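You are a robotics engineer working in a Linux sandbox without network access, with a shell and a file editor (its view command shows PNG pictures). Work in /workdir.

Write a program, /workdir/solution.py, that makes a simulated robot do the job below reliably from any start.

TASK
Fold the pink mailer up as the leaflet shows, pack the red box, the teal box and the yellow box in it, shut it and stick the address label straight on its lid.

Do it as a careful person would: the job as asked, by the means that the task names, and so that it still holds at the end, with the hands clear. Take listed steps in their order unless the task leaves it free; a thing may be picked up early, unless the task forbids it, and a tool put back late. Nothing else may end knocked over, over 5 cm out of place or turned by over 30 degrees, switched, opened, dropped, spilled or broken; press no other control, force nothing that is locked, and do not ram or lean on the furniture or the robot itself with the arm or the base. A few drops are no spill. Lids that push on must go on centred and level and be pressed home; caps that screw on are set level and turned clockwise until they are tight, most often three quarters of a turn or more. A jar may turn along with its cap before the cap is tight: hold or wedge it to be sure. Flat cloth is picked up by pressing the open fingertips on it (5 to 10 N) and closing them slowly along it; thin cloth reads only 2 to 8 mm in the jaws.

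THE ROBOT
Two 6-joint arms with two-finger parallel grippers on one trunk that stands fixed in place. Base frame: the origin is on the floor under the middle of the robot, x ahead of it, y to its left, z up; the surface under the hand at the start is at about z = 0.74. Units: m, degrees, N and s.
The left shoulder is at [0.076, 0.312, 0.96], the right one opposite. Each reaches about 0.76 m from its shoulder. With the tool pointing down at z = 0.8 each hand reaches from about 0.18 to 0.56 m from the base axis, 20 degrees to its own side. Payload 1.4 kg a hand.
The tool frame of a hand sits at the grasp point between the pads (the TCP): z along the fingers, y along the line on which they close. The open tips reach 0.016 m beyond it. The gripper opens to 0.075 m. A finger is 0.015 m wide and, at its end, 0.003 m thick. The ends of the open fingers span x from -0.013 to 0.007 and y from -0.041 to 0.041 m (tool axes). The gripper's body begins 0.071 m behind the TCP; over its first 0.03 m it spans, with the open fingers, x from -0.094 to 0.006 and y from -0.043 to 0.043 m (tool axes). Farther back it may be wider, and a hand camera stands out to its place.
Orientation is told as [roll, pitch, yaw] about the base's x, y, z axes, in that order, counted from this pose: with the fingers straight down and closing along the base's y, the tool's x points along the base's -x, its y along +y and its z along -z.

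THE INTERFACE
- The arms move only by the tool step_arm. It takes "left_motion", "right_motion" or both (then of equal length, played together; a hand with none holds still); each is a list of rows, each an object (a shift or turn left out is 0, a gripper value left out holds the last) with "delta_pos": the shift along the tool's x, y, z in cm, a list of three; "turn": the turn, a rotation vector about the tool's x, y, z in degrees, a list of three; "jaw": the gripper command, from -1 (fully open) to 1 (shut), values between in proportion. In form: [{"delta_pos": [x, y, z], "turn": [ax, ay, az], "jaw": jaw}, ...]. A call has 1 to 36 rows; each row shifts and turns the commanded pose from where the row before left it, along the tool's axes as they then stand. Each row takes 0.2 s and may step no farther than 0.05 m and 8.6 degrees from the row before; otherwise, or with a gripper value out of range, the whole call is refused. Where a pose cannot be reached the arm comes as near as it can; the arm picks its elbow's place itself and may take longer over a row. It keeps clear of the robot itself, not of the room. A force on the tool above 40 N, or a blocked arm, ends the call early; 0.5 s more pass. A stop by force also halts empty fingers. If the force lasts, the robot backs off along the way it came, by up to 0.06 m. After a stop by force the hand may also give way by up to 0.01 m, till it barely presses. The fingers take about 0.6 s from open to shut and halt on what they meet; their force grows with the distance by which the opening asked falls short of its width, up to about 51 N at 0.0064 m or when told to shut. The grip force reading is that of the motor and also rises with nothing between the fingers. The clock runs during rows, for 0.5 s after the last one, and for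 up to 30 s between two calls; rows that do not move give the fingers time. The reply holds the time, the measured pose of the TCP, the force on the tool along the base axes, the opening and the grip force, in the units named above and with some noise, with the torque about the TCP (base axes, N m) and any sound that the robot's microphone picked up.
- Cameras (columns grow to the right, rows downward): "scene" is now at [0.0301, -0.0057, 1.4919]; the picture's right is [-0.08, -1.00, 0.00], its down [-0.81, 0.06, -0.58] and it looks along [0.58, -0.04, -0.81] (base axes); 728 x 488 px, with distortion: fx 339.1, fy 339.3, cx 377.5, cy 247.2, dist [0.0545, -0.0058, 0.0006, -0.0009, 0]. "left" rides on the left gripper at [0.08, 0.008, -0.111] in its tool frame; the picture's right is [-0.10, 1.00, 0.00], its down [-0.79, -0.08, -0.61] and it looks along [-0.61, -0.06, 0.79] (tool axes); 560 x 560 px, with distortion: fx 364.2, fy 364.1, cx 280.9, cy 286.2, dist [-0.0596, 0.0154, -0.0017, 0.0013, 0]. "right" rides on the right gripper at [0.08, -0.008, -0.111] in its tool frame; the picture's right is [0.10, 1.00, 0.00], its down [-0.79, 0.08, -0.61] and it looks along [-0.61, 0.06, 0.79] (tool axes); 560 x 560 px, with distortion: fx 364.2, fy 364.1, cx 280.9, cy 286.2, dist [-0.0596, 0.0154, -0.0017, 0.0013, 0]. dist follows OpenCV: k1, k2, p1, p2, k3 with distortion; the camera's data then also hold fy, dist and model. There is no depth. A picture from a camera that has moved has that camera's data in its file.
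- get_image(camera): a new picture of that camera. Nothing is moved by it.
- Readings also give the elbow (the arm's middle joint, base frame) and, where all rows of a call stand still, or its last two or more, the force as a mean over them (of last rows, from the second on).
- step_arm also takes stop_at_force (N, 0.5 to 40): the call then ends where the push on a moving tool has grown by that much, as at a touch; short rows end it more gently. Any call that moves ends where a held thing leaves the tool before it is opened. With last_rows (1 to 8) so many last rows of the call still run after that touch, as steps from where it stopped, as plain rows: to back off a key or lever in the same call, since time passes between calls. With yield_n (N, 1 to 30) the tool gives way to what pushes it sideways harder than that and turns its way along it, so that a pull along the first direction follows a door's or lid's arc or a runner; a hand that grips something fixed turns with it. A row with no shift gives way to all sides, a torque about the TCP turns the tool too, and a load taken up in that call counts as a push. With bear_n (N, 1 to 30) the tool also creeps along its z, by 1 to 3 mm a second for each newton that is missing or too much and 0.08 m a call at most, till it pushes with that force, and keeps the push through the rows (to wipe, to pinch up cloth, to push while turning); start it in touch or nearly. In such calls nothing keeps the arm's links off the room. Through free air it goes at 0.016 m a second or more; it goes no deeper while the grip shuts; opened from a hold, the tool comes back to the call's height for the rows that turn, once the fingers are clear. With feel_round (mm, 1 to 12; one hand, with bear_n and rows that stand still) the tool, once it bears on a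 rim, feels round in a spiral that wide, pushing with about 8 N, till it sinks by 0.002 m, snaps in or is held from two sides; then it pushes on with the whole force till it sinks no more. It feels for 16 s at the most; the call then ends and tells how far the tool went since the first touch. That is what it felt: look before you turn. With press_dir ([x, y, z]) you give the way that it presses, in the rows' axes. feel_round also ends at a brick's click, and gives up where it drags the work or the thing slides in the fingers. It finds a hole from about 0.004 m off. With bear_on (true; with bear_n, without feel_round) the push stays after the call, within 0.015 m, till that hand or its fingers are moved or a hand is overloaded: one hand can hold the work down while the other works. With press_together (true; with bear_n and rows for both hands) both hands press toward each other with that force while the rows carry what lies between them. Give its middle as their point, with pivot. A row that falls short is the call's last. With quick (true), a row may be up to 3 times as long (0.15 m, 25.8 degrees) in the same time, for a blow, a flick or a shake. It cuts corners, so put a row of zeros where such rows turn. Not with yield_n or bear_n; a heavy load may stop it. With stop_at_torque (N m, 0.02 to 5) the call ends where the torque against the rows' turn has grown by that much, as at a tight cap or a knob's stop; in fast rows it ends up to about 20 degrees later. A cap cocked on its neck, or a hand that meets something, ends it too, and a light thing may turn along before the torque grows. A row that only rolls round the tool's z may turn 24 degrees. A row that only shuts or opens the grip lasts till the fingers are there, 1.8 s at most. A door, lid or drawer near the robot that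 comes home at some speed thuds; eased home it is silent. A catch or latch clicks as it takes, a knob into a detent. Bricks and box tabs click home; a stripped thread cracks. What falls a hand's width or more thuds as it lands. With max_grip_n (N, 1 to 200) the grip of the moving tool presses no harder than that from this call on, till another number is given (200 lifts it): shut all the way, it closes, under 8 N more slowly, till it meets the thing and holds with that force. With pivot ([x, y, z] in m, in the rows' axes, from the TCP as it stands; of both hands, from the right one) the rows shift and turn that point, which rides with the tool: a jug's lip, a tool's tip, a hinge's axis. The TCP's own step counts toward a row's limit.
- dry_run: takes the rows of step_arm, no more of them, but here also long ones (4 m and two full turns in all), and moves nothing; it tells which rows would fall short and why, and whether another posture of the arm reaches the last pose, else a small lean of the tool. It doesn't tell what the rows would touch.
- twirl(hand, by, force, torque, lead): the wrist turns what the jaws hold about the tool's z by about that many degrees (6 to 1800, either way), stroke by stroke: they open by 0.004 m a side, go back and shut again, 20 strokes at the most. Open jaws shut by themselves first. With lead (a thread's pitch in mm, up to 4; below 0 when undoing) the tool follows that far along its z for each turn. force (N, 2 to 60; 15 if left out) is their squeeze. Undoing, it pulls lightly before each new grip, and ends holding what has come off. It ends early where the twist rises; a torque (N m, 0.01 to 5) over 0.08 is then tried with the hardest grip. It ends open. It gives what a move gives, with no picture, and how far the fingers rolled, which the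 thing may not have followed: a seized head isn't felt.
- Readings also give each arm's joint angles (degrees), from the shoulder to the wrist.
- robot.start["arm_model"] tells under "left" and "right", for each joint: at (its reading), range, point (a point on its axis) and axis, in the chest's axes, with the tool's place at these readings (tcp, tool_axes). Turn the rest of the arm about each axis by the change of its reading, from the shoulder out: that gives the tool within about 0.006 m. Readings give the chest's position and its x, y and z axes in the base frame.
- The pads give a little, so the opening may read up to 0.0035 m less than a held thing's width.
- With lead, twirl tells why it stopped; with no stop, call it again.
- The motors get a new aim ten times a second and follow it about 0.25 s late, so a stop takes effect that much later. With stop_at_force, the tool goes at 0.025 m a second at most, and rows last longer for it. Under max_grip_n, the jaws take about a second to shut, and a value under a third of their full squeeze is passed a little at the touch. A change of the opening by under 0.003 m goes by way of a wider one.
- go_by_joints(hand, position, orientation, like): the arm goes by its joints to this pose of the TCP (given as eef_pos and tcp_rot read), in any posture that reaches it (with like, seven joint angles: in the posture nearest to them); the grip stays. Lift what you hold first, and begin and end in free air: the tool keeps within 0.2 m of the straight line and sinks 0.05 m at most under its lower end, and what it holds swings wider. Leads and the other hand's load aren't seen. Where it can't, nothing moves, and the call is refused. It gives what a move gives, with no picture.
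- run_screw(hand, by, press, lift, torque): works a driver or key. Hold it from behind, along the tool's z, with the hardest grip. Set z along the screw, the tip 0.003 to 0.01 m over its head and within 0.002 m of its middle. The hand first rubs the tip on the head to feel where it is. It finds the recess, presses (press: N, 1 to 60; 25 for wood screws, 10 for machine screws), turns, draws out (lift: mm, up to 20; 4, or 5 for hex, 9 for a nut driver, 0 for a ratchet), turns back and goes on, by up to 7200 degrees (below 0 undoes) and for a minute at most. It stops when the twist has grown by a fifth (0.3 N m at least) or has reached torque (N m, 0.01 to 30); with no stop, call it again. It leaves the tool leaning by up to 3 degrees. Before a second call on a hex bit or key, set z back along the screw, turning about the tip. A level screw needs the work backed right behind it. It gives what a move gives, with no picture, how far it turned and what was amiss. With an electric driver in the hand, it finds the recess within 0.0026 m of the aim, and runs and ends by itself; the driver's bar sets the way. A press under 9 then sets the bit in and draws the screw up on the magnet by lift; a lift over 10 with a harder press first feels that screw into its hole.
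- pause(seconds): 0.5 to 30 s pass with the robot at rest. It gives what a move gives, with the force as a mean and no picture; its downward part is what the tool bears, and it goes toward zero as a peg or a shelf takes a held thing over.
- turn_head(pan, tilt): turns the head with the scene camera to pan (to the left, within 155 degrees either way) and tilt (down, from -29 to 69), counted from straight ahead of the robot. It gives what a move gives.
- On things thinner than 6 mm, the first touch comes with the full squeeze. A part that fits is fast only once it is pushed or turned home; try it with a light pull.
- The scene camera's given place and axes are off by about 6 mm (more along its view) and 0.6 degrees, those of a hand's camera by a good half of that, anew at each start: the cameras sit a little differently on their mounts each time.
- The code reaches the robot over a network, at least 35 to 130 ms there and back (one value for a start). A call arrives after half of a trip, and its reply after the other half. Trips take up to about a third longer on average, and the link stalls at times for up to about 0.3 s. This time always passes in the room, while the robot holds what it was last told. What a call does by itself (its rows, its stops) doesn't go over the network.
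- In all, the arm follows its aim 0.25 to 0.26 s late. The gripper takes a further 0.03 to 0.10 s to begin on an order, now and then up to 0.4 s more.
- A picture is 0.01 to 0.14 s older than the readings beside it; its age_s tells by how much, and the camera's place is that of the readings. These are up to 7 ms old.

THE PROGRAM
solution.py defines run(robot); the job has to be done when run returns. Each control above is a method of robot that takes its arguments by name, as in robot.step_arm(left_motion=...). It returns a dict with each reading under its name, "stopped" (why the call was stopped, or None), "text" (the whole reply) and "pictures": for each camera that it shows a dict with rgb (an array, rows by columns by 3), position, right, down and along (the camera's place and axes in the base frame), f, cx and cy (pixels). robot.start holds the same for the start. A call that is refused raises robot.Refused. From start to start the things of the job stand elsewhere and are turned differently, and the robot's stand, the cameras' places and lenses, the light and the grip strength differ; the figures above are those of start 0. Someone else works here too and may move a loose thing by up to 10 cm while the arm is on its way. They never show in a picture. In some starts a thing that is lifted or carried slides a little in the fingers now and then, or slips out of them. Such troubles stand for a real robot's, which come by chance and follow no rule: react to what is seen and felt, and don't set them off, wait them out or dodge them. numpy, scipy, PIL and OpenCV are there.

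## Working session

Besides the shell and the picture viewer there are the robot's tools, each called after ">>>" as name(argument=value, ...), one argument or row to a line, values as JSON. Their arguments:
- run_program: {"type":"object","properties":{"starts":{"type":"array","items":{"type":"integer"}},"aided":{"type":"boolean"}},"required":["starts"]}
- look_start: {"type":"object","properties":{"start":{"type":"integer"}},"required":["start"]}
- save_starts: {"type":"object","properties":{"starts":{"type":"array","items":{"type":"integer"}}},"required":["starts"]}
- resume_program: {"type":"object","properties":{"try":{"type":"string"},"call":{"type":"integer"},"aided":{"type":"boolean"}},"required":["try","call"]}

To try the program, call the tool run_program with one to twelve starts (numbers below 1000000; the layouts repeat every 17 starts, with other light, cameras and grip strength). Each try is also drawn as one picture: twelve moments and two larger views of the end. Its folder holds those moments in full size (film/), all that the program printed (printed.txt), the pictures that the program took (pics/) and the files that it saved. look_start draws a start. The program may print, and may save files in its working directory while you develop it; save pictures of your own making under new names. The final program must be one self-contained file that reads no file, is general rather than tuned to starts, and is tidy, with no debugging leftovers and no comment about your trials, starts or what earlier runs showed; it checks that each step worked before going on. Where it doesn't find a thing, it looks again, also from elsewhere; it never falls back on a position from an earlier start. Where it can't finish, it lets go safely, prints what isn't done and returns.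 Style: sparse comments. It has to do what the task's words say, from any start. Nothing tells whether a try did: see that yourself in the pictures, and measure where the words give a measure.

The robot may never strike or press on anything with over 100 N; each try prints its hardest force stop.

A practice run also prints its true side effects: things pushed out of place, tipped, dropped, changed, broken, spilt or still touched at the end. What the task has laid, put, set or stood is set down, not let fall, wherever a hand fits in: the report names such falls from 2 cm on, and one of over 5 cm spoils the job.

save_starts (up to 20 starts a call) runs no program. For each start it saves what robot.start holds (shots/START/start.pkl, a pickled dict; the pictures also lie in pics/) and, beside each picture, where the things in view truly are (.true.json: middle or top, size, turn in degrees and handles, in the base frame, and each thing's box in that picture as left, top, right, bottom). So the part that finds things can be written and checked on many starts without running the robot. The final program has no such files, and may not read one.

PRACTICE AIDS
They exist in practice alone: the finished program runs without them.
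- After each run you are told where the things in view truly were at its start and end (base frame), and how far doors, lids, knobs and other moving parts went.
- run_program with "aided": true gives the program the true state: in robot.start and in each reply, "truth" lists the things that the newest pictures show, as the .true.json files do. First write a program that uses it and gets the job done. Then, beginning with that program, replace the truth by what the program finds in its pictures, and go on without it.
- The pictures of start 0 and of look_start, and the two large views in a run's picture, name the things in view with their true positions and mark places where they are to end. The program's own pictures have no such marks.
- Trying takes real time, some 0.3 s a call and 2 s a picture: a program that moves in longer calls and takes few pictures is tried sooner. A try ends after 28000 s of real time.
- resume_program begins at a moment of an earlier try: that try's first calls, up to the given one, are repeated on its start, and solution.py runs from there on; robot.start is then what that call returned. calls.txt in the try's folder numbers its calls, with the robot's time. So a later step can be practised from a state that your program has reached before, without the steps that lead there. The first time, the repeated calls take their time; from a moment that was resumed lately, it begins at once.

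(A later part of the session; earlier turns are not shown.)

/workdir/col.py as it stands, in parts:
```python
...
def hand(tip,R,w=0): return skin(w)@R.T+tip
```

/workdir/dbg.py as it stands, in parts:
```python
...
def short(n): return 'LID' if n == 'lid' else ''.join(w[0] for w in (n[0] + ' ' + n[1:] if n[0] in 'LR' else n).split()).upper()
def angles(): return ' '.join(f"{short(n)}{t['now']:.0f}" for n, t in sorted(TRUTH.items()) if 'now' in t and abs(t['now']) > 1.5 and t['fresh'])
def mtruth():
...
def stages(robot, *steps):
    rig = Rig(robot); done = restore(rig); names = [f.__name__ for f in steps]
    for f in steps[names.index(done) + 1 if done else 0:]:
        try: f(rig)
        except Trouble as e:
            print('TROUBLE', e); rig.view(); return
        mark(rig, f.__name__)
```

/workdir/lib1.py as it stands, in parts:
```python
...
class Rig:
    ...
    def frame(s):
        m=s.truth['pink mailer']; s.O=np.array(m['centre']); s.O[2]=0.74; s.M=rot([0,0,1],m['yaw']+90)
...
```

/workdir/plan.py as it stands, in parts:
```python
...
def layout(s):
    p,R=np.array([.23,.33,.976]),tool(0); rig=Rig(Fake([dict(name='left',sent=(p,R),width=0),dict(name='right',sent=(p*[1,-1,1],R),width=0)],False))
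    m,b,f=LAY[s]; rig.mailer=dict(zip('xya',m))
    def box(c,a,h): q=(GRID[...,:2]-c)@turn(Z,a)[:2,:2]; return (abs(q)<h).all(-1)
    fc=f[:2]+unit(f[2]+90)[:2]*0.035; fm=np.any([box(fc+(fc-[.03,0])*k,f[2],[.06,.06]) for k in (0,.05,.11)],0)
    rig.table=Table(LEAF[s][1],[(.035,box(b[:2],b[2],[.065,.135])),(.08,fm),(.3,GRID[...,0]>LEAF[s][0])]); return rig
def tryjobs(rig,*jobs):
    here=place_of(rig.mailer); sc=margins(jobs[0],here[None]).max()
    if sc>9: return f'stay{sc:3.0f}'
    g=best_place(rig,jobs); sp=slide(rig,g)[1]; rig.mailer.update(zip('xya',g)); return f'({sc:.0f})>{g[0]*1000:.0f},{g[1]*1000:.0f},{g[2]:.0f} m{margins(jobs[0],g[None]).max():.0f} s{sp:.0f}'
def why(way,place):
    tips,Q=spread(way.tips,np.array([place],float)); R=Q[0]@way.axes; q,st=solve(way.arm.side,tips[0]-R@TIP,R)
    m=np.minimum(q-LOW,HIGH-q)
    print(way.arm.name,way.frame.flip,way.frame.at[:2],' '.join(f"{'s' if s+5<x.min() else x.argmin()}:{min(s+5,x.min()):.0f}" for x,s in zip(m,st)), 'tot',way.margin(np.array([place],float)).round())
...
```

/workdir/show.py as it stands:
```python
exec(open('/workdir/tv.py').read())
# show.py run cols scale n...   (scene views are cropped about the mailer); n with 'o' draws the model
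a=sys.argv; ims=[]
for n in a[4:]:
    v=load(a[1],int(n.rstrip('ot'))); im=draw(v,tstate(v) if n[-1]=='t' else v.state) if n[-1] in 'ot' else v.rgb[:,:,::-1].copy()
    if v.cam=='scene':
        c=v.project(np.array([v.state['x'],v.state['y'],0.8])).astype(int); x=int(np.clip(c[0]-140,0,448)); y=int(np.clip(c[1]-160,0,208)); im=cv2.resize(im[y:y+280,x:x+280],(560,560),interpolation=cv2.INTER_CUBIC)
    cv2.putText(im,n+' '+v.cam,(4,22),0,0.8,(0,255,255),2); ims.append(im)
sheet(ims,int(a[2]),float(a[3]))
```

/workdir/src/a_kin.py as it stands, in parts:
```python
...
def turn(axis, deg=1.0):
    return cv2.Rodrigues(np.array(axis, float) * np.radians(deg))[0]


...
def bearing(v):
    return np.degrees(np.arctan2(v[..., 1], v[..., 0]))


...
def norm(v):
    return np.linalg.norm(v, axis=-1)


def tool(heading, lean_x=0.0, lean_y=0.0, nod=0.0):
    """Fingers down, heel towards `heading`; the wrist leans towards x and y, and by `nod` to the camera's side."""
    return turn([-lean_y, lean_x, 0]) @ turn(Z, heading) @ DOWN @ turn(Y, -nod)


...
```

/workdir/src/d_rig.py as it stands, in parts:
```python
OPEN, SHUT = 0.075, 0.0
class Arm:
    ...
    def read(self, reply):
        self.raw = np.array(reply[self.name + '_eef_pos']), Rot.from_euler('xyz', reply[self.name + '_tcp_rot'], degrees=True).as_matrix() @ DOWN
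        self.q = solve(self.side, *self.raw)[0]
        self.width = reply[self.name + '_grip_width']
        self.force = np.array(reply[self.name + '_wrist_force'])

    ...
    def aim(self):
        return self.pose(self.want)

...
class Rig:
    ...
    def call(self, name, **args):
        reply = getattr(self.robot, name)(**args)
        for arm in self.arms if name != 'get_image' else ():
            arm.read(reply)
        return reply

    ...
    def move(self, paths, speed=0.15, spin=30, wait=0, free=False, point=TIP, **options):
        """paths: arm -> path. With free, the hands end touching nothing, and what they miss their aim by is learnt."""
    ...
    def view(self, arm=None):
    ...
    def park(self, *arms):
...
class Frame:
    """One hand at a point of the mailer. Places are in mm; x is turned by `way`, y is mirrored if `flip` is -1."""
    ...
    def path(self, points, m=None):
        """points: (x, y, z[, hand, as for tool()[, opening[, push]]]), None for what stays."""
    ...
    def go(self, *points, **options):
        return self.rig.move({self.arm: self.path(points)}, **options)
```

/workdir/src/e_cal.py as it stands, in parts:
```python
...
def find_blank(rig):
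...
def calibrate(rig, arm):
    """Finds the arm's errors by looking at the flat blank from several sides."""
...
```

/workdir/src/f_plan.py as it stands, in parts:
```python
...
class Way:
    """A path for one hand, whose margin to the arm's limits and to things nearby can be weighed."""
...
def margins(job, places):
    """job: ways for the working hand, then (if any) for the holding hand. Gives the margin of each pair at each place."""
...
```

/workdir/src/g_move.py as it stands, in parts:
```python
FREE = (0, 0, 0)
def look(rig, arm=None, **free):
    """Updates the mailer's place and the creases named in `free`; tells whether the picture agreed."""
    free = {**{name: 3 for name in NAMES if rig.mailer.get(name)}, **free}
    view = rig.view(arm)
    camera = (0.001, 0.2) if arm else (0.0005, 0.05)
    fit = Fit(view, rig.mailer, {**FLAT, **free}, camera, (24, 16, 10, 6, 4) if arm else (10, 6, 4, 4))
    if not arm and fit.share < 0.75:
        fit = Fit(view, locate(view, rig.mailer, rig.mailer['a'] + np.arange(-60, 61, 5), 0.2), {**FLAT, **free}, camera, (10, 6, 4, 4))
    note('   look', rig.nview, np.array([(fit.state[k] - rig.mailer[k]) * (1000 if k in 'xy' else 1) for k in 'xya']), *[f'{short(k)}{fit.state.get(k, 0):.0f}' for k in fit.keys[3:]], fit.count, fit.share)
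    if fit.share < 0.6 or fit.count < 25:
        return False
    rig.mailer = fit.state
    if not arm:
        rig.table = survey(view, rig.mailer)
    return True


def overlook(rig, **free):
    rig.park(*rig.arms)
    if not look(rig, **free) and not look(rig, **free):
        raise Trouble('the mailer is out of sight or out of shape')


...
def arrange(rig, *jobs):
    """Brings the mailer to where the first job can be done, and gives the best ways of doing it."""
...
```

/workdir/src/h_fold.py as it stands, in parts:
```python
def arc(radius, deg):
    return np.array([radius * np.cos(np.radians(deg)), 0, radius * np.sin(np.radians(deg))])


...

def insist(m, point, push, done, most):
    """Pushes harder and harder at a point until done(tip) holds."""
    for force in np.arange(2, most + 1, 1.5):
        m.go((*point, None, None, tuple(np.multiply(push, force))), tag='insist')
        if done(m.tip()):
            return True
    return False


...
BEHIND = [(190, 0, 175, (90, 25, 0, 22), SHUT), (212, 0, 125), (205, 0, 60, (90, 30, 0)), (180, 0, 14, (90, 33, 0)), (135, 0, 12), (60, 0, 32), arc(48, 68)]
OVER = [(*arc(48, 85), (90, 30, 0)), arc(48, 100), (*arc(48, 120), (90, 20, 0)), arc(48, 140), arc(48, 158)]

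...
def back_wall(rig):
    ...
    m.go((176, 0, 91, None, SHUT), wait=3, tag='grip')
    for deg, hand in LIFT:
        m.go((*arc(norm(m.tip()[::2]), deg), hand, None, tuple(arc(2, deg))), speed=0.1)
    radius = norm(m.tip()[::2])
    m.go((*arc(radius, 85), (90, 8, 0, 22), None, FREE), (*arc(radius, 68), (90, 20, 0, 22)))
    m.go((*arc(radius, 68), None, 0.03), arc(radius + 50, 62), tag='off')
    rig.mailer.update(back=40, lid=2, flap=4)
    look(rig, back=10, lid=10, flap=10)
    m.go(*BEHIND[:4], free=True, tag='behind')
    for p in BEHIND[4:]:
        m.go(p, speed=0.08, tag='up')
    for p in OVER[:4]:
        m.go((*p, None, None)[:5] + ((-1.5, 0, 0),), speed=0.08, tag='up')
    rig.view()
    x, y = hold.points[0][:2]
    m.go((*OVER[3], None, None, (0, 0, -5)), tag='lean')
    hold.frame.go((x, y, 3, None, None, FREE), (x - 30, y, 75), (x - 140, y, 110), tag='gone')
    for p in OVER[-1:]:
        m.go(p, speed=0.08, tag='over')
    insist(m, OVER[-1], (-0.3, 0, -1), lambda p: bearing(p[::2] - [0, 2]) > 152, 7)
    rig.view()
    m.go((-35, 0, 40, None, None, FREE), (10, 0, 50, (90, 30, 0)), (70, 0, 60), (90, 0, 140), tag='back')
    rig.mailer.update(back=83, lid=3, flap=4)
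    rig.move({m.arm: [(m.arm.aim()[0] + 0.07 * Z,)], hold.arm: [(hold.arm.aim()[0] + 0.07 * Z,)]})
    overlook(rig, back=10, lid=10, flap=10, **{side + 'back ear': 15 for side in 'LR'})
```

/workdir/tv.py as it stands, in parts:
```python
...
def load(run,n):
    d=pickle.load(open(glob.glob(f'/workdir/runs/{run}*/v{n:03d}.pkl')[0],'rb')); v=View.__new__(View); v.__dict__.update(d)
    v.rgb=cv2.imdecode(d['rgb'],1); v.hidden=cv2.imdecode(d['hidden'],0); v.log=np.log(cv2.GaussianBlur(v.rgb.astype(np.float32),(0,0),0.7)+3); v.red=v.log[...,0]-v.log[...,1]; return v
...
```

```bash
cd /workdir && python3 - <<'E'
import re
s=open('src/g_move.py').read()
s=s.replace("if fit.share < 0.6 or fit.count < 25:","if fit.share < 0.45 or fit.count < 25:")
open('src/g_move.py','w').write(s)
s=open('src/h_fold.py').read()
s=s[:s.index("    m.go(*BEHIND[:4]")]+'''    m.go(*BEHIND[:4], free=True, tag='behind')
    m.go(*BEHIND[4:], speed=0.08, tag='up')
    m.go(*[(*p, None, None)[:5] + (tuple(arc(force, deg + 90)),) for p, force, deg in zip(OVER, (1, 1.5, 2.5, 4), (85, 100, 120, 150))], speed=0.08, tag='up')
    x, y = hold.points[0][:2]
    hold.frame.go((x, y, 3, None, None, FREE), (x - 30, y, 75), (x - 140, y, 110), tag='gone')
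    insist(m, OVER[-1], (-0.2, 0, -1), lambda p: bearing(p[::2] - [0, 2]) > 152, 8, 4.5)
    m.go((*arc(48, 140), None, None, FREE), arc(50, 115), (*arc(52, 85), (90, 30, 0)), arc(60, 50), (90, 0, 50), (120, 0, 140), tag='back')
    rig.mailer.update(back=80, lid=2, flap=1)
    rig.move({m.arm: [(m.arm.aim()[0] + 0.07 * Z,)], hold.arm: [(hold.arm.aim()[0] + 0.07 * Z,)]})
    overlook(rig, back=10, lid=5, flap=5, **{side + 'back ear': 10 for side in 'LR'})
'''
s=s.replace("def insist(m, point, push, done, most):","def insist(m, point, push, done, most, least=2):").replace("np.arange(2, most + 1, 1.5)","np.arange(least, most + 1, 1.5)")
open('src/h_fold.py','w').write(s)
E
cat > src/i_side.py <<'E'


def pushing(points, force):
    """Adds a push along the way to each of the points."""
    way = np.gradient([p[:3] for p in points], axis=0)
    return [(*p, None, None)[:5] + (tuple(force * d / norm(d)),) for p, d in zip(points, way)]


def rolled(point, deg):
    """A point of the mailer when that is rolled onto the far edge of its base."""
    x, y, z, hand, *rest = point
    return (*(turn(X, deg) @ [x, y + 91, z] - 91 * Y), (hand[0], hand[1], hand[2] - deg), *rest)


def inner_finger(x, y, z, hand, opening):
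    return (*([x, y, z] + tool(*hand) @ Y * opening * 500), hand, opening)


ROLL = 20
GRIP = (-58, -55, 32)
BACK_EAR = [(105, 165, 60, (0, 0, 40)), (95, 126, 12), (67, 130, 12, (0, -15, 40)), (42, 127, 14), (25, 110, 16, (15, -30, 40)),
            (19, 86, 17, (30, -30, 40)), (25, 66, 16, (45, -30, 40)), (39, 54, 14, (60, -30, 30))]
FRONT_EAR = [(-112, 112, 85, (0, -20, 20)), (-108, 112, 34), (-72, 122, 34), (-48, 122, 34), (-28, 110, 34),
             (-20, 93, 34, (0, -15, 20)), (-21, 74, 34), (-35, 57, 34, (10, -10, 10))]
SIDE = [(inner_finger(-8, y, z, (0, -15, lean), opening), roll) for y, z, lean, opening, roll in (
    (245, 20, 40, 0, ROLL), (240, -28, 40, 0, ROLL), (205, -28, 40, 0, ROLL), (202, 3, 40, 0, ROLL), (190, 32, 40, 0, ROLL), (157, 73, 40, 0, ROLL),
    (118, 94, 30, 0.02, ROLL / 2), (70, 92, 20, 0.07, 0), (52, 66, 18, 0.07, 0), (56, 47, 14, 0.055, 0), (66, 33, 8, 0.036, 0), (76, 25, 0, 0.024, 0))]


def side_job(rig, side, points, roll=0):
    frames = [Frame(rig, arm, flip=side) for arm in rig.arms]
    hands = [(heading, 0, lean) for heading in (90, -90) for lean in (-20, -5)]
    return [[Way(m, points) for m in frames],
            [Way(m, [(*GRIP[:2], 100, hand, 0.05), (*GRIP, hand), rolled((*GRIP, hand), roll)]) for m in frames for hand in hands]]


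def ears_job(rig, side):
    return side_job(rig, side, BACK_EAR + FRONT_EAR)


def wall_job(rig, side):
    return side_job(rig, side, [rolled(*p) for p in SIDE], ROLL)


def take(hold):
    m, (above, low) = hold.frame, hold.points[:2]
    m.go(above, free=True)
    look(m.rig, m.arm)
    m.go((*low[:2], 70), low, speed=0.08, free=True)
    m.go((*low, SHUT), wait=2, tag='take')


def let_go(hold):
    above, low = hold.points[:2]
    hold.frame.go((*low, 0.04, FREE), low, low, above, tag='let go')


def ears(rig, side):
    work, hold = arrange(rig, ears_job(rig, side), wall_job(rig, side))
    m, name = work.frame, 'L' if side > 0 else 'R'
    take(hold)
    m.go((*BACK_EAR[0][:2], 130, BACK_EAR[0][3], SHUT), BACK_EAR[0], free=True)
    look(rig, m.arm)
    m.go(BACK_EAR[1], speed=0.08, free=True)
    for p in pushing(BACK_EAR[2:], 1):
        m.go(p, speed=0.08, tag='ear')
    rig.view(m.arm)
    m.go((*BACK_EAR[-2], None, FREE), *BACK_EAR[-3:2:-1], (20, 150, 85), speed=0.08, tag='back')
    m.go(FRONT_EAR[0], free=True)
    m.go(FRONT_EAR[1], speed=0.08, free=True)
    for p in pushing(FRONT_EAR[2:], 1):
        m.go(p, speed=0.08, tag='ear')
    m.go((*FRONT_EAR[-2], None, None, FREE), (*FRONT_EAR[-3], None), (-28, 118, 36), (-28, 125, 100), speed=0.08, tag='back')
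    rig.mailer.update({name + 'back ear': 78, name + 'front ear': 78})
    rig.view(m.arm)
    let_go(hold)
    overlook(rig)


def side_wall(rig, side):
    work, hold = arrange(rig, wall_job(rig, side))
    m, name = work.frame, 'L' if side > 0 else 'R'
    take(hold)
    m.go((*work.points[0][:2], 160, *work.points[0][3:]), free=True)
    look(rig, m.arm)
    hold.frame.go(hold.points[2], speed=0.05, spin=20, tag='rolled')
    m.go(*work.points[:2], free=True)
    rig.view(m.arm)
    for p, (_, roll) in zip(pushing(work.points[2:], 0.5), SIDE[2:]):
        rig.move({m.arm: m.path([p]), hold.arm: hold.frame.path([rolled(hold.points[1], roll)])}, speed=0.08, tag='side')
    rig.view(m.arm)
    m.go((-8, 88, 24, None, SHUT, FREE), wait=3, tag='click')
    m.go((-8, 88, 24, None, 0.03), (-8, 88, 24), (-8, 88, 100), tag='off')
    rig.mailer.update({name + 'outer': 90, name + 'top': 90, name + 'inner': 90, name + 'back ear': 90, name + 'front ear': 90})
    rig.view(m.arm)
    let_go(hold)
    overlook(rig)
E
cat > body.py <<'E'
def prepare(rig):
    rig.call('turn_head', pan=0, tilt=60); rig.park(*rig.arms); find_blank(rig)
    for arm in rig.arms: calibrate(rig, arm)
def fix(rig):
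    rig.mailer['front'] = 83
    overlook(rig, front=10, **{side + 'front ear': 15 for side in 'LR'})
def ears_l(rig): ears(rig, 1)
def ears_r(rig): ears(rig, -1)
def side_r(rig): side_wall(rig, -1)
def side_l(rig): side_wall(rig, 1)
def run(robot): stages(robot, prepare, front_wall, fix, tuck_flap, back_wall, ears_l)
E
cat > t.py <<'E'
exec(open('/workdir/plan.py').read())
for s in range(17):
    rig=layout(s); rig.mailer.update(front=87,back=80,a=0 if 0 else rig.mailer['a'])
    print(s,[tryjobs(rig,j) for j in (ears_job(rig,1),ears_job(rig,-1),wall_job(rig,-1),wall_job(rig,1))])
E
time python3 t.py; ./mk 050
```

```text
0 ['(-99)>470,-60,10 m14 s12', '(-91)>470,-20,-10 m14 s12', 'stay 15', 'stay 14']
1 ['(-99)>470,-120,10 m13 s12', '(-99)>470,-100,-10 m6 s12', 'stay 15', 'stay 15']
2 ['(-99)>470,-20,10 m14 s12', '(-87)>470,0,-10 m14 s12', 'stay 18', 'stay 15']
3 ['(-99)>455,-200,10 m1 s8', '(-99)>470,-180,-20 m6 s12', '(4)>395,-180,-30 m15 s12', '(-3)>320,-240,-10 m11 s12']
4 ['(0)>470,-60,10 m14 s4', '(-91)>470,-40,-10 m11 s12', 'stay 15', 'stay 15']
5 ['(-99)>470,-160,10 m10 s12', '(-99)>470,-140,-20 m6 s12', 'stay 14', '(-12)>410,-160,-20 m15 s12']
6 ['(0)>470,-180,10 m6 s12', '(-99)>470,-160,-20 m6 s12', 'stay 12', '(-25)>410,-160,-20 m15 s12']
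7 ['(-85)>470,-180,10 m6 s12', '(-99)>470,-180,-20 m6 s12', 'stay 10', '(-38)>365,-200,-20 m16 s12']
8 ['(-11)>470,-140,10 m11 s12', '(-99)>470,-140,-20 m6 s12', 'stay 14', '(-12)>425,-140,-20 m15 s12']
9 ['(-18)>470,-100,10 m14 s12', '(-97)>470,-60,-10 m14 s12', 'stay 15', 'stay 15']
10 ['(-0)>470,20,10 m8 s12', '(-87)>440,20,0 m0 s12', 'stay 10', 'stay 15']
11 ['(-99)>470,-40,10 m14 s12', '(-89)>470,-40,-10 m14 s12', 'stay 15', 'stay 15']
12 ['(-14)>470,-180,10 m6 s12', '(-99)>470,-180,-20 m6 s12', 'stay 10', '(-38)>365,-160,-20 m15 s12']
13 ['(-42)>470,-140,10 m11 s12', '(-99)>470,-140,-20 m6 s12', 'stay 14', '(-12)>410,-160,-20 m15 s12']
14 ['(0)>470,-100,10 m14 s12', '(-97)>470,-60,-10 m14 s12', 'stay 15', 'stay 15']
15 ['(0)>470,-140,10 m11 s12', '(-99)>470,-80,-10 m12 s12', 'stay 15', 'stay 15']
16 ['(-99)>470,-140,10 m11 s12', '(-99)>470,-140,-20 m6 s12', '(8)>470,-120,-20 m16 s12', '(-3)>440,-120,-20 m15 s12']
050_start11 {'prepare': 45, 'fix': 82, 'tuck_flap': 99}
03:14:12
real	0m22.433s
user	0m18.704s
sys	0m3.791s
```

```bash
cd /workdir && python3 - <<'E'
s=open('src/i_side.py').read()
s=s.replace("""[(-112, 112, 85, (0, -20, 20)), (-108, 112, 34), (-72, 122, 34), (-48, 122, 34), (-28, 110, 34),""","""[(-116, 112, 85, (0, 0, 20)), (-114, 112, 36), (-78, 122, 36), (-52, 122, 36, (0, -10, 20)), (-29, 110, 34),""")
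open('src/i_side.py','w').write(s)
E
cat > t.py <<'E'
exec(open('/workdir/plan.py').read())
rig=layout(11); rig.mailer.update(front=87,back=80)
j=ears_job(rig,1)
for pl in ((0.38,-0.05,0),(0.42,-0.05,0),(0.38,-0.2,0)):
    why(j[0][0],pl); [why(w,pl) for w in j[1][4:]]; print(margins(j,np.array([pl]))[0].round())
for s in (1,3,7,10,11,12):
    rig=layout(s); rig.mailer.update(front=87,back=80,a=0 if 0 else rig.mailer['a'])
    print(s,[tryjobs(rig,j) for j in (ears_job(rig,1),ears_job(rig,-1),wall_job(rig,-1),wall_job(rig,1))])
E
time python3 t.py
```

```text
left 1 [0. 0.] 3:42 4:49 4:54 4:55 2:39 2:39 5:38 5:24 2:50 2:46 2:53 2:49 2:56 2:55 2:58 3:62 tot [11.]
right 1 [0. 0.] 3:51 2:49 2:49 tot [49.]
right 1 [0. 0.] 3:40 3:55 3:55 tot [40.]
right 1 [0. 0.] 5:8 5:8 5:8 tot [8.]
right 1 [0. 0.] 5:1 5:1 5:1 tot [1.]
[[ -99.  -99.  -99.  -99.   11.   -6.    8.    1.]
 [-221. -221. -221. -221.  -99.  -99.  -99.  -99.]]
left 1 [0. 0.] s:21 s:32 4:54 4:54 2:49 2:48 5:40 5:26 3:56 2:55 3:61 2:59 2:66 2:65 2:67 3:58 tot [21.]
right 1 [0. 0.] 3:48 2:59 2:59 tot [48.]
right 1 [0. 0.] 3:37 3:51 3:51 tot [37.]
right 1 [0. 0.] 5:10 5:10 5:10 tot [10.]
right 1 [0. 0.] 5:4 5:4 5:4 tot [4.]
[[ -99.  -99.  -99.  -99.   18.   -6.   10.    4.]
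 [-247. -247. -247. -247.  -99.  -99.  -99.  -99.]]
left 1 [0. 0.] s:34 s:31 4:64 4:65 3:57 5:41 5:25 5:11 3:55 3:64 3:60 3:68 3:65 3:68 3:65 s:42 tot [11.]
right 1 [0. 0.] 5:34 5:34 5:34 tot [34.]
right 1 [0. 0.] 3:42 2:42 2:42 tot [42.]
right 1 [0. 0.] 5:41 2:41 2:41 tot [31.]
right 1 [0. 0.] 5:31 5:31 5:31 tot [31.]
[[ -99.  -99.  -99.  -99.   11.   -6.   11.   11.]
 [-154. -130. -211. -173.  -99.  -99.  -99.  -99.]]
1 ['(-99)>395,-100,0 m17 s12', 'stay 18', 'stay 15', 'stay 19']
3 ['(-99)>380,-240,0 m9 s12', '(-17)>470,-180,-20 m10 s12', '(4)>395,-180,-30 m15 s12', '(-3)>320,-240,-10 m11 s12']
7 ['(-85)>395,-180,0 m14 s12', '(-3)>410,-180,-10 m14 s12', 'stay 15', 'stay 14']
10 ['(-0)>410,20,0 m14 s12', '(0)>365,40,10 m17 s12', 'stay 15', 'stay 15']
11 ['(-99)>365,-40,-10 m17 s12', '(8)>410,-40,-10 m14 s12', 'stay 15', 'stay 15']
12 ['(-14)>395,-180,0 m14 s12', '(-3)>410,-160,-10 m14 s12', 'stay 11', 'stay 14']
real	0m6.481s
user	0m5.534s
sys	0m1.099s
```

```bash
cd /workdir && ./mk 050
```

```text
050_start11 {'prepare': 45, 'fix': 82, 'tuck_flap': 99}
03:14:37
```

>>> resume_program(
  try="050_start11",
  call=99,
  aided=true,
)

```text
start 11: the program ran to its end; ended at 299 s after 82 calls; force stops 0; side effects: none; picture: runs/057_start11/film.png
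truly, at the start (base frame, m): pink mailer middle [0.423, 0.003, 0.741], turned -123.0 degrees; red box middle [0.363, 0.278, 0.759], turned 95.0 degrees; pink mailer inside top [0.426, 0.001, 0.742], turned -123.0 degrees; teal box middle [0.447, 0.285, 0.76], turned 95.0 degrees; yellow box middle [0.532, 0.292, 0.759], turned 95.0 degrees; address label middle [0.436, -0.399, 0.815], turned -88.0 degrees; pink mailer right front ear middle [0.289, -0.045, 0.741], turned to -0.0 degrees (shut 90.0, open 0.0); pink mailer right wall top middle [0.337, -0.127, 0.741], turned to 0.0 degrees (shut 90.0, open 0.0); pink mailer right outer wall middle [0.356, -0.099, 0.741], turned to -0.0 degrees (shut 90.0, open 0.0); pink mailer right inner wall middle [0.319, -0.154, 0.741], turned to 0.0 degrees (shut 90.0, open 0.0); pink mailer front wall middle [0.351, 0.051, 0.741], turned to 0.0 degrees (shut 90.0, open 0.0); pink mailer right back ear middle [0.432, -0.139, 0.741], turned to 0.0 degrees (shut 90.0, open 0.0); pink mailer back wall middle [0.496, -0.045, 0.741], turned to -0.0 degrees (shut 90.0, open 0.0); pink mailer left front ear middle [0.414, 0.144, 0.741], turned to -0.0 degrees (shut 90.0, open 0.0); pink mailer right lid wing middle [0.51, -0.181, 0.741], turned to 0.0 degrees (shut 90.0, open 0.0); pink mailer left outer wall middle [0.49, 0.105, 0.741], turned to -0.0 degrees (shut 90.0, open 0.0)
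truly, at the end (base frame, m): pink mailer middle [0.399, -0.043, 0.741], turned -91.0 degrees; red box middle [0.363, 0.279, 0.759], turned 94.0 degrees; pink mailer inside top [0.403, -0.043, 0.742], turned -91.0 degrees; teal box middle [0.448, 0.286, 0.76], turned 94.0 degrees; yellow box middle [0.532, 0.293, 0.759], turned 94.0 degrees; address label middle [0.436, -0.399, 0.815], turned -88.0 degrees; purple gift board middle [0.448, 0.286, 0.745], turned 94.0 degrees; pink mailer left inner wall middle [0.404, 0.145, 0.743], turned to 1.0 degrees (shut 90.0, open 0.0); label feeder middle [0.479, -0.398, 0.777], turned -88.0 degrees; pink mailer left wall top middle [0.403, 0.112, 0.741], turned to 1.1 degrees (shut 90.0, open 0.0); pink mailer left front ear middle [0.37, 0.05, 0.771], turned to 81.2 degrees (shut 90.0, open 0.0); pink mailer left outer wall middle [0.402, 0.079, 0.741], turned to 0.2 degrees (shut 90.0, open 0.0); pink mailer right inner wall middle [0.395, -0.231, 0.741], turned to -0.0 degrees (shut 90.0, open 0.0); pink mailer right front ear middle [0.336, -0.155, 0.77], turned to -9.9 degrees (shut 90.0, open 0.0); pink mailer left back ear middle [0.459, 0.053, 0.778], turned to 68.6 degrees (shut 90.0, open 0.0); pink mailer right wall top middle [0.396, -0.198, 0.741], turned to 0.0 degrees (shut 90.0, open 0.0)
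truly, parts that move: pink mailer right front ear turns from 90 (shut) to 0 (open) degrees: -0 at the start, -22.8 to 0.5 on the way, -9.9 at the end; pink mailer right wall top turns from 90 (shut) to 0 (open) degrees: 0 at the start, 0 to 0 on the way, 0 at the end; pink mailer right outer wall turns from 90 (shut) to 0 (open) degrees: -0 at the start, -0 to 1.3 on the way, 0.2 at the end; pink mailer right inner wall turns from 90 (shut) to 0 (open) degrees: 0 at the start, 0 to 0 on the way, -0 at the end; pink mailer front wall turns from 90 (shut) to 0 (open) degrees: 0 at the start, 0 to 90.2 on the way, 89 at the end; pink mailer right back ear turns from 90 (shut) to 0 (open) degrees: 0 at the start, -8.5 to 0.3 on the way, -0.6 at the end; pink mailer back wall turns from 90 (shut) to 0 (open) degrees: -0 at the start, -0 to 146.2 on the way, 50.3 at the end; pink mailer left front ear turns from 90 (shut) to 0 (open) degrees: -0 at the start, -22.8 to 159.3 on the way, 81.2 at the end
E1 RBE0 316 0.94
goal [410 -40 0] -99 15.25 12
carry left [-58 45 0] -1 (0, 0, 100, (90, 0, 0), 0.05) 25
   look 41 [-4.8 1.2 -0.1] F93 B69 LID-7 F-4 LFE-17 LBE2 RFE1 RBE0 161 0.77
led      l c [-67 -28 34] d [-0.4 -3.6 -1.6] e [-0 -0 -0] w 1.1 F [-0 0 1] | M406,-46,-1/4 BW69 FW86 LFE-17 LID-7 RFE-10
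   look 42 [-2.3 -3.6 -0.1] F93 B68 LID-7 F-3 LFE-17 LBE2 RFE-0 RBE0 330 0.99
   ways (np.int64(0), np.int64(4)) 16.99
   look 43 [-9.2 -1.1 -0.8] F95 B65 LID-6 F-3 LFE-16 LBE-2 RFE-0 RBE0 140 0.71
take     r c [-58 -55 32] d [-0.5 1.1 0.5] e [0 0 -0] w 1.4 F [-1 -1 -0] | M397,-44,-1 BW67 FW90 LFE-17 LID-7 RFE-10
   look 44 [1.5 0.9 -0.2] F95 B67 LID-7 F-3 LFE-16 LBE-1 RFE-0 RBE0 82 0.73
ear      l c [67 130 12] d [-2.7 -0.5 -3.8] e [0 1 -0] w 0 F [3 1 -1] | M397,-43,-1 FW90 LBE10 LFE-17 RFE-10
ear      l c [42 127 14] d [-3.9 -1.9 -2.6] e [0 1 -0] w 0 F [3 1 -2] | M397,-43,-1 FW90 LBE33 LFE-17 RFE-10
ear      l c [25 110 16] d [-1.7 -2.6 -1.7] e [-0 0 -0] w 0 F [2 1 -1] | M397,-43,-1 FW90 LBE67 LFE-17 RFE-10
ear      l c [19 86 17] d [-1.8 -1.4 -2.1] e [0 0 -0] w 0 F [1 1 2] | M397,-43,-1 BW66 FW90 LBE95 LFE-17 RFE-10
ear      l c [25 66 16] d [-0.5 -0.9 -1.9] e [0 0 -0] w 0 F [-2 2 1] | M397,-44,-1 BW55 FW90 LBE115 LFE-17 RFE-10
ear      l c [39 54 14] d [-1.5 -1.2 -3.2] e [0 0 -0] w 0 F [-0 -0 -2] | M399,-44,-2 BW43 FW89 LBE135 LFE-17 RFE-10
back     l c [20 150 85] d [2.2 -0.7 0.1] e [0 -1 -0] w 0 F [1 -0 -0] | M399,-43,-1 FW89 LBE69 LFE-17 RFE-10
ear      l c [-78 122 36] d [6.4 -1.5 0.8] e [-0 -1 -0] w 0 F [-2 1 1] | M399,-43,-1 FW90 LBE69 LFE14 RFE-10
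ear      l c [-52 122 36] d [3.8 -1.6 1.6] e [-0 -0 0] w 0 F [0 0 1] | M400,-44,-2 FW89 LBE69 LFE36 RFE-10
ear      l c [-29 110 34] d [2.1 -2.1 1.8] e [-1 -1 0] w 0 F [-2 1 -0] | M400,-44,-2 FW89 LBE69 LFE66 RFE-10
ear      l c [-20 93 34] d [-0.7 -1.4 1.2] e [-0 0 -0] w 0 F [1 1 -1] | M400,-44,-2 BW50 FW89 LBE69 LFE89 RFE-10
ear      l c [-21 74 34] d [-2.8 -1.2 1.3] e [-0 0 -0] w 0 F [-1 2 1] | M400,-44,-2 BW50 FW89 LBE69 LFE123 RFE-10
ear      l c [-35 57 34] d [-1.1 -1.8 1.5] e [-0 0 -0] w 0 F [1 1 -0] | M399,-43,-1 BW50 FW89 LBE69 LFE159 RFE-10
back     l c [-28 125 100] d [1.1 0.4 0.8] e [0 -0 -0] w 0 F [-1 -1 -2] | M399,-43,-1 FW89 LBE69 LFE81 RFE-10
let go   r c [-58 -55 100] d [2.1 2.9 4.1] e [1 -1 0] w 50.4 F [2 2 1] | M399,-43,-1 FW89 LBE69 LFE81 RFE-10
   look 47 [0.2 2.1 0.1] F95 B58 LID-10 F-4 LFE78 LBE77 RFE-1 RBE0 318 0.95
== ears_l: call 182 t 299.1 view 47 M399,-43,-1 LBE69 LFE81 RFE-10
```

```bash
cd /workdir && sed -n 12,26p runs/057*/printed.txt | cut -c1-200; python3 show.py 057 3 0.7 42 44 45 46 47
```

```text
off      r c [177 -40 227] d [-2 1.1 0.9] e [0 0 -0] w 30.1 F [-0 -1 -1] | M414,60,-81 BW38 FW88 LFE-23 RFE-23
   look 35 [1.6 -2 -0.3] F88 B39 LID1 F3 LFE-23 RFE1 198 0.81
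behind   r c [236 -40 15] d [0 0 0] e [0 0 0] w 0 F [1 0 0] | M414,60,-81 BW38 FW88 LFE-23
up       r c [74 -40 44] d [-0.9 0.8 0.7] e [-0 0 -0] w 0 F [1 -1 -0] | M414,60,-81 BW76 FW88 LFE-23 LID3
up       r c [19 -40 31] d [2.1 4.2 6.4] e [0 -0 -0] w 0 F [4 0 6] | M414,60,-81 BW131 FW88 LFE-23 LLW-5 LID-21
gone     l c [-145 55 110] d [-2.1 0.8 -3.5] e [0 0 -0] w 0 F [0 2 -0] | M415,63,-83 BW136 FW86 LID-6 RFE-23 TF-2
insist   r c [11 -40 18] d [-0.2 5.6 9.8] e [1 0 -0] w 0 F [2 -3 6] | M415,63,-83 BW144 FW86 LID-6 RBE-4 RFE-23 TF-2
insist   r c [11 -40 18] d [-1.3 5.2 7.6] e [1 0 -0] w 0 F [2 -2 7] | M415,63,-83 BW146 FW86 LID-6 RBE-8 RFE-23 TF-2
back     r c [176 -40 140] d [-0.1 0.1 0.1] e [-0 -0 0] w 0 F [0 -1 -1] | M409,68,-83 BW74 FW86 LFE-23 LID-5 TF-2
   look 36 [-4.8 8.5 -2.4] F87 B73 LID-3 F-3 LFE-25 RFE2 LBE2 RBE-0 238 0.83
== back_wall: call 134 t 212.7 view 36 M409,68,-83 FW86 LFE-23 RFE-23
goal [410 -40 0] -99 15.25 12
carry right [-58 -45 0] 1 (0, 0, 100, (90, 0, -25), 0.05) 25
   look 37 [9.9 -19.2 -1.7] F86 B72 LID-3 F-3 LFE-25 LBE2 RFE2 RBE-0 27 0.19
   look 38 [58.8 79.5 -5.9] F89 B72 LID-6 F-4 LFE-25 LBE2 RFE2 RBE0 225 0.83
```

View /workdir/tmp/a.png

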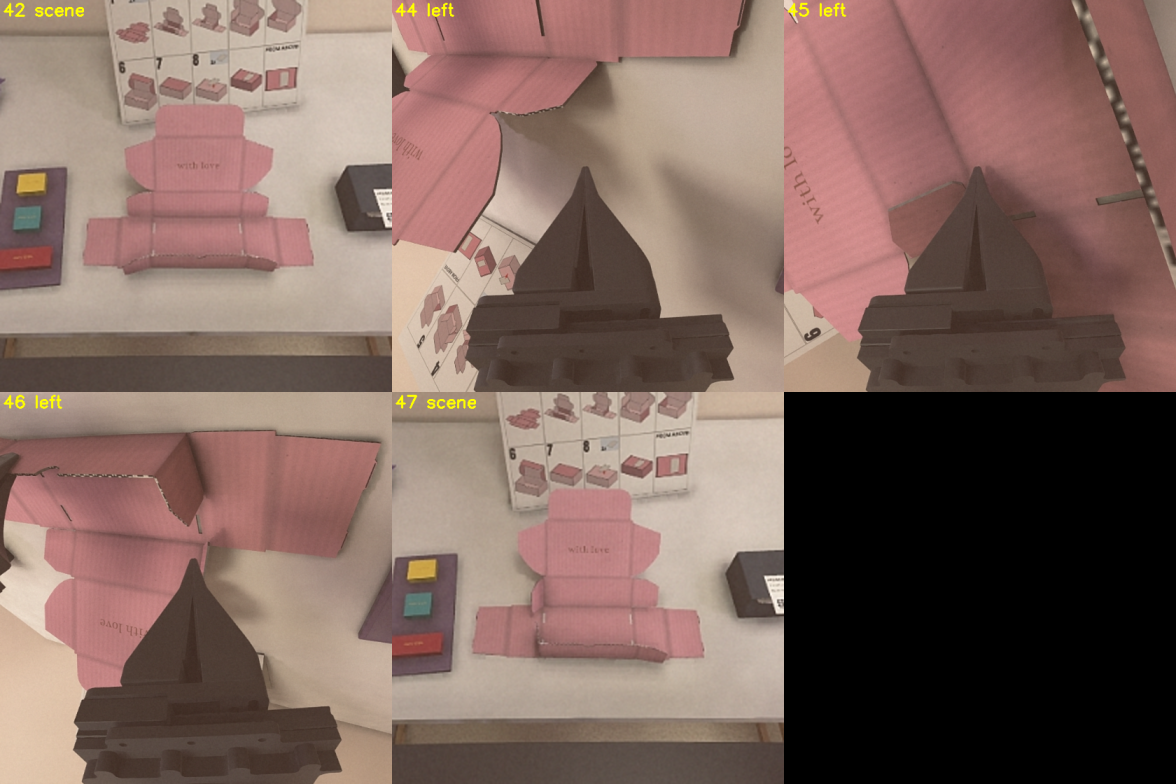

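```bash
cd /workdir && python3 - <<'E'
s=open('src/h_fold.py').read()
a=s.index("    m.go(*[(*p, None, None)[:5] + (tuple(arc(force"); b=s.index("    m.go((*arc(48, 140), None, None, FREE)")
s=s[:a]+'''    m.go(*[(*p, None, None)[:5] + (push,) for p, push in zip(OVER, ((-1, 0, 0), (-1.5, 0, -0.5), (-2, 0, -3)))], speed=0.08, tag='up')
    x, y = hold.points[0][:2]
    hold.frame.go((x, y, 3, None, None, FREE), (x - 30, y, 75), (x - 140, y, 110), tag='gone')
    m.go((*OVER[3], None, None, (-1.5, 0, -6)), speed=0.08, tag='over')
    insist(m, OVER[-1], (-0.1, 0, -1), lambda p: bearing(p[::2] - [0, 2]) > 155, 17, 8)
'''+s[b:]
s=s.replace("np.arange(least, most + 1, 1.5)","np.arange(least, most + 1, 2)").replace("(*arc(48, 120), (90, 20, 0)), arc(48, 140), arc(48, 158)]","(*arc(48, 118), (90, 20, 0)), arc(48, 140), arc(48, 160)]")
open('src/h_fold.py','w').write(s)
s=open('src/i_side.py').read()
a=s.index("BACK_EAR = "); b=s.index("FRONT_EAR = ")
s=s[:a]+'''BACK_EAR = [(105, 165, 60, (0, 0, 40)), (95, 126, 16), (67, 130, 22, (0, -15, 40)), (42, 127, 32, (0, -25, 40)), (25, 110, 30, (15, -30, 40)),
            (19, 86, 23, (30, -30, 40)), (24, 66, 15, (45, -30, 40)), (38, 54, 7, (60, -30, 30))]
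'''+s[b:]
s=s.replace("m.go((*BACK_EAR[-2], None, FREE), *BACK_EAR[-3:2:-1], (20, 150, 85), speed=0.08, tag='back')","m.go(*[(x, y, 9, hand, None, FREE) for x, y, _, hand in BACK_EAR[-2:3:-1]], (28, 122, 12), (15, 150, 85), speed=0.08, tag='back')")
s=s.replace("    for p in pushing(FRONT_EAR[2:], 1):\n        m.go(p, speed=0.08, tag='ear')\n","    m.go(*pushing(FRONT_EAR[2:], 1), speed=0.08, tag='ear')\n")
s=s.replace("    rig.view(m.arm)\n    m.go(*[(x, y, 9","    m.go(*[(x, y, 9").replace("name + 'front ear': 78})\n    rig.view(m.arm)\n","name + 'front ear': 78})\n")
open('src/i_side.py','w').write(s)
s=open('dbg.py').read()
s=s.replace("""if 'now' in t and abs(t['now']) > 1.5 and t['fresh'])""","""if 'now' in t and abs(t['now']) > 1.5 and (t['fresh'] or n == 'back wall'))""").replace("""f"{short(n)}{t['now']:.0f}" for""","""f"{short(n)}{t['now']:.0f}{'' if t['fresh'] else '?'}" for""")
open('dbg.py','w').write(s)
E
sed -i 's/back_wall, ears_l)/back_wall, ears_l, ears_r, side_r)/' body.py; ./mk 050
```

```text
050_start11 {'prepare': 45, 'fix': 82, 'tuck_flap': 99}
03:20:42
```

>>> resume_program(
  try="050_start11",
  call=99,
  aided=true,
)

```text
start 11: the program ran to its end; ended at 288 s after 77 calls; force stops 0; side effects: none; picture: runs/058_start11/film.png
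truly, at the start (base frame, m): pink mailer middle [0.423, 0.003, 0.741], turned -123.0 degrees; red box middle [0.363, 0.278, 0.759], turned 95.0 degrees; pink mailer inside top [0.426, 0.001, 0.742], turned -123.0 degrees; teal box middle [0.447, 0.285, 0.76], turned 95.0 degrees; yellow box middle [0.532, 0.292, 0.759], turned 95.0 degrees; address label middle [0.436, -0.399, 0.815], turned -88.0 degrees; pink mailer right front ear middle [0.289, -0.045, 0.741], turned to -0.0 degrees (shut 90.0, open 0.0); pink mailer right wall top middle [0.337, -0.127, 0.741], turned to 0.0 degrees (shut 90.0, open 0.0); pink mailer right outer wall middle [0.356, -0.099, 0.741], turned to -0.0 degrees (shut 90.0, open 0.0); pink mailer right inner wall middle [0.319, -0.154, 0.741], turned to 0.0 degrees (shut 90.0, open 0.0); pink mailer front wall middle [0.351, 0.051, 0.741], turned to 0.0 degrees (shut 90.0, open 0.0); pink mailer right back ear middle [0.432, -0.139, 0.741], turned to 0.0 degrees (shut 90.0, open 0.0); pink mailer back wall middle [0.496, -0.045, 0.741], turned to -0.0 degrees (shut 90.0, open 0.0); pink mailer left front ear middle [0.414, 0.144, 0.741], turned to -0.0 degrees (shut 90.0, open 0.0); pink mailer right lid wing middle [0.51, -0.181, 0.741], turned to 0.0 degrees (shut 90.0, open 0.0); pink mailer left outer wall middle [0.49, 0.105, 0.741], turned to -0.0 degrees (shut 90.0, open 0.0)
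truly, at the end (base frame, m): pink mailer middle [0.368, -0.141, 0.772], turned -94.0 degrees; red box middle [0.363, 0.278, 0.759], turned 95.0 degrees; teal box middle [0.447, 0.285, 0.76], turned 95.0 degrees; yellow box middle [0.532, 0.292, 0.759], turned 95.0 degrees; address label middle [0.436, -0.399, 0.815], turned -88.0 degrees; pink mailer right front ear middle [0.317, -0.249, 0.835], turned to -22.7 degrees (shut 90.0, open 0.0); pink mailer right inner wall middle [0.356, -0.329, 0.773], turned to -0.1 degrees (shut 90.0, open 0.0); pink mailer right wall top middle [0.358, -0.296, 0.773], turned to -0.0 degrees (shut 90.0, open 0.0); purple gift board middle [0.447, 0.285, 0.745], turned 95.0 degrees; pink mailer right outer wall middle [0.36, -0.263, 0.773], turned to 0.4 degrees (shut 90.0, open 0.0); label feeder middle [0.479, -0.398, 0.777], turned -88.0 degrees; pink mailer left inner wall middle [0.38, 0.047, 0.773], turned to -0.0 degrees (shut 90.0, open 0.0); pink mailer front wall middle [0.333, -0.139, 0.832], turned to 78.9 degrees (shut 90.0, open 0.0); pink mailer right back ear middle [0.436, -0.259, 0.741], turned to 0.3 degrees (shut 90.0, open 0.0); pink mailer left wall top middle [0.378, 0.014, 0.773], turned to -0.0 degrees (shut 90.0, open 0.0); pink mailer left front ear middle [0.361, -0.049, 0.821], turned to 82.6 degrees (shut 90.0, open 0.0)
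truly, parts that move: pink mailer right front ear turns from 90 (shut) to 0 (open) degrees: -0 at the start, -22.8 to -0 on the way, -22.7 at the end; pink mailer right wall top turns from 90 (shut) to 0 (open) degrees: 0 at the start, 0 to 0 on the way, -0 at the end; pink mailer right outer wall turns from 90 (shut) to 0 (open) degrees: -0 at the start, -0.3 to 1.9 on the way, 0.4 at the end; pink mailer right inner wall turns from 90 (shut) to 0 (open) degrees: 0 at the start, -0.1 to 0 on the way, -0.1 at the end; pink mailer front wall turns from 90 (shut) to 0 (open) degrees: 0 at the start, 0 to 92.4 on the way, 78.9 at the end; pink mailer right back ear turns from 90 (shut) to 0 (open) degrees: 0 at the start, 0 to 0.3 on the way, 0.3 at the end; pink mailer back wall turns from 90 (shut) to 0 (open) degrees: -0 at the start, -0 to 118.4 on the way, 30.7 at the end; pink mailer left front ear turns from 90 (shut) to 0 (open) degrees: -0 at the start, -22.8 to 161.6 on the way, 82.6 at the end
4.3] F89 B74 LID3 F1 LFE-23 RFE2 LBE-1 RBE-6 135 0.47
== back_wall: call 138 t 216.2 view 36 M397,122,-76 BW80? FW88 LFE-17 RFE-23
goal [305 -280 0] -99 0 0
carry left [-58 -45 0] 1 (0, 0, 100, (90, 0, 15), 0.05) 16
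   look 37 [-1.9 -2.7 0] F87 B74 LID3 F1 LFE-23 LBE-1 RFE2 RBE-6 128 0.76
led      l c [228 -178 34] d [-0.6 -1.2 0] e [-0 0 -0] w 1.1 F [-2 -1 0] | M347,-132,-29/1 BW50 FW89 LFE-17 RFE-23
   look 38 [-0 0.8 -0.4] F87 B71 LID2 F1 LFE-22 LBE-2 RFE2 RBE-6 210 0.63
goal [395 -140 0] -99 19.03 12
carry right [-58 -45 0] 1 (0, 0, 100, (90, 0, 0), 0.05) 25
   look 39 [-0.4 -2.4 0.7] F88 B72 LID2 F1 LFE-18 LBE-1 RFE2 RBE-6 78 0.74
led      r c [14 -49 34] d [-8.2 -5.3 -1.4] e [-1 2 -2] w 1.3 F [-5 -1 0] | M382,-139,-2 BW49 FW92 LFE-17 RFE-23 ROW2
   look 40 [-11.6 3.1 -1.7] F88 B56 LID-6 F-0 LFE-18 LBE-2 RFE2 RBE-6 313 0.93
   ways (np.int64(0), np.int64(4)) 14
   look 41 [-0.8 -2.1 0.7] F87 B52 LID-7 F-0 LFE-18 LBE-0 RFE4 RBE-6 106 0.83
take     r c [-58 -55 32] d [-1.6 -1.5 -0.4] e [-0 1 0] w 1.3 F [-1 1 -0] | M378,-137,-1 BW48 FW90 LFE-17 RFE-23
   look 42 [-2.9 2.9 -0.2] F87 B51 LID-4 F3 LFE-18 LBE-2 RFE4 RBE-1 87 0.6
ear      l c [67 130 22] d [-0.2 -0.9 -0.9] e [-0 1 0] w 0 F [2 0 -1] | M378,-137,-1 BW48? FW91 LBE20 LFE-17 RFE-23
ear      l c [42 127 32] d [0.7 -4.2 1.3] e [-0 0 -0] w 0 F [2 -0 -0] | M378,-137,-1 BW48? FW91 LBE43 LFE-17 RFE-23
ear      l c [25 110 30] d [2.8 -4.3 2.9] e [-1 -0 0] w 0 F [1 -0 -0] | M378,-137,-1 BW48? FW91 LBE70 LFE-17 RFE-23
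ear      l c [19 86 23] d [0.6 -3.1 -1.5] e [-0 0 -0] w 0 F [-0 2 0] | M378,-138,-1 BW46 FW91 LBE83 LFE-17 RFE-23
ear      l c [24 66 15] d [1.1 -2.2 -1.1] e [-0 -0 0] w 0 F [-2 1 1] | M378,-138,-1 BW36 FW91 LBE83 LFE-17 RFE-23
ear      l c [38 54 7] d [1.7 -2.8 -0.7] e [-0 -0 0] w 0 F [-2 1 1] | M379,-138,-1 BW20 FW90 LBE86 LFE-17 RFE-23
back     l c [15 150 85] d [6.1 -2.9 3.4] e [-0 -1 0] w 0 F [1 -0 -1] | M379,-138,-1 BW20? FW90 LBE45 LFE-17 RFE-23
ear      l c [-35 57 34] d [-1.8 -2 -0.1] e [-1 0 -0] w 0 F [-1 2 0] | M379,-138,-1 BW31 FW91 LBE45 LFE162 RFE-23
back     l c [-28 125 100] d [0.4 1.3 -0.9] e [0 -0 0] w 0 F [-0 -1 -2] | M379,-138,-1 BW31? FW91 LBE45 LFE83 RFE-23
let go   r c [-58 -55 100] d [2 -1.8 2.7] e [-0 -1 -0] w 50.2 F [0 -0 -1] | M370,-139,-4/34 BW31? FW81 LBE45 LFE83 RFE-23
   look 43 [3.1 5.1 4.7] F87 B51 LID-4 F3 LFE78 LBE78 RFE4 RBE-1 51 0.15
   look 44 [3.2 4.8 4.7] F87 B51 LID-4 F3 LFE78 LBE78 RFE3 RBE-1 52 0.15
TROUBLE the mailer is out of sight or out of shape
```

```bash
cd /workdir && sed -n 13,26p runs/058*/printed.txt | cut -c1-160
```

```text
   look 35 [1.3 -2.4 -0.1] F88 B38 LID2 F2 LFE-23 RFE1 201 0.82
behind   r c [235 -37 16] d [0 0 0] e [0 0 0] w 0 F [0 1 2] | M414,59,-81 BW39 FW88 LFE-23
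up       r c [74 -40 44] d [0.4 -0.3 0.3] e [0 0 -0] w 0 F [0 0 -2] | M414,59,-81 BW76 FW88 LFE-23 LID4
up       r c [33 -40 42] d [2.3 0.2 -6.5] e [0 -0 -0] w 0 F [3 -2 1] | M414,59,-81 BW118 FW88 LFE-23 LLW-2
gone     l c [-145 55 110] d [-1.4 1.9 -2.8] e [0 -0 -0] w 0 F [0 2 -1] | M398,120,-76 BW77 FW88 LFE-19 LID2
over     r c [19 -40 31] d [3.8 -4.4 -17.9] e [-1 -1 0] w 0 F [1 -2 1] | M398,121,-76 BW79 FW88 LFE-18 LID4
insist   r c [11 -40 16] d [12 -5.8 -18.1] e [-1 -3 0] w 0 F [4 -1 8] | M398,121,-76 BW80 FW88 LFE-18 LID4
insist   r c [11 -40 16] d [12.4 -5.7 -18.4] e [-1 -3 0] w 0 F [3 -2 6] | M398,121,-76 BW80 FW88 LFE-18 LID4
insist   r c [11 -40 16] d [12.9 -5.9 -18.7] e [-1 -3 0] w 0 F [3 -0 9] | M398,121,-76 BW80 FW88 LFE-18 LID4
insist   r c [11 -40 16] d [13 -5.9 -18.7] e [-1 -3 0] w 0 F [2 0 10] | M398,121,-76 BW80 FW88 LFE-18 LID4
insist   r c [11 -40 16] d [13.3 -6.1 -19.1] e [-1 -4 0] w 0 F [3 -1 14] | M398,121,-76 BW80 FW88 LFE-18 LID4
back     r c [176 -40 140] d [1.7 -0 -2.2] e [0 -0 0] w 0 F [-0 1 -1] | M397,122,-76 BW80? FW88 LFE-17
   look 36 [-18.5 61.8 4.3] F89 B74 LID3 F1 LFE-23 RFE2 LBE-1 RBE-6 135 0.47
== back_wall: call 138 t 216.2 view 36 M397,122,-76 BW80? FW88 LFE-17 RFE-23
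```

```bash
cd /workdir && python3 - <<'E'
exec(open('/workdir/tv.py').read())
for n in range(36,41):
    v=load('058',n); t=v.truth['back wall']; print(n,v.cam,t['now'],t['fresh'])
E
grep -n "" runs/058*/calls.txt | sed -n 128,146p | cut -c1-150; python3 show.py 058 3 0.7 36o 37o 38o
```

```text
36 scene 80.2 False
37 left 51.8 True
38 scene 49.8 False
39 right 49.8 True
40 scene 48.6 False
128:128 204.4 s step_arm
129:129 205.2 s step_arm
130:130 206.2 s step_arm
131:131 207.0 s step_arm
132:132 207.8 s step_arm
133:133 208.6 s step_arm
134:134 211.9 s step_arm
135:135 213.1 s step_arm
136:136 216.2 s step_arm
137:137 216.3 s get_image
138:138 219.1 s step_arm
139:139 219.2 s get_image
140:140 220.9 s step_arm
141:141 222.1 s step_arm
142:142 225.7 s step_arm
143:143 227.6 s step_arm
144:144 231.0 s step_arm
145:145 231.1 s get_image
146:146 235.7 s step_arm
```

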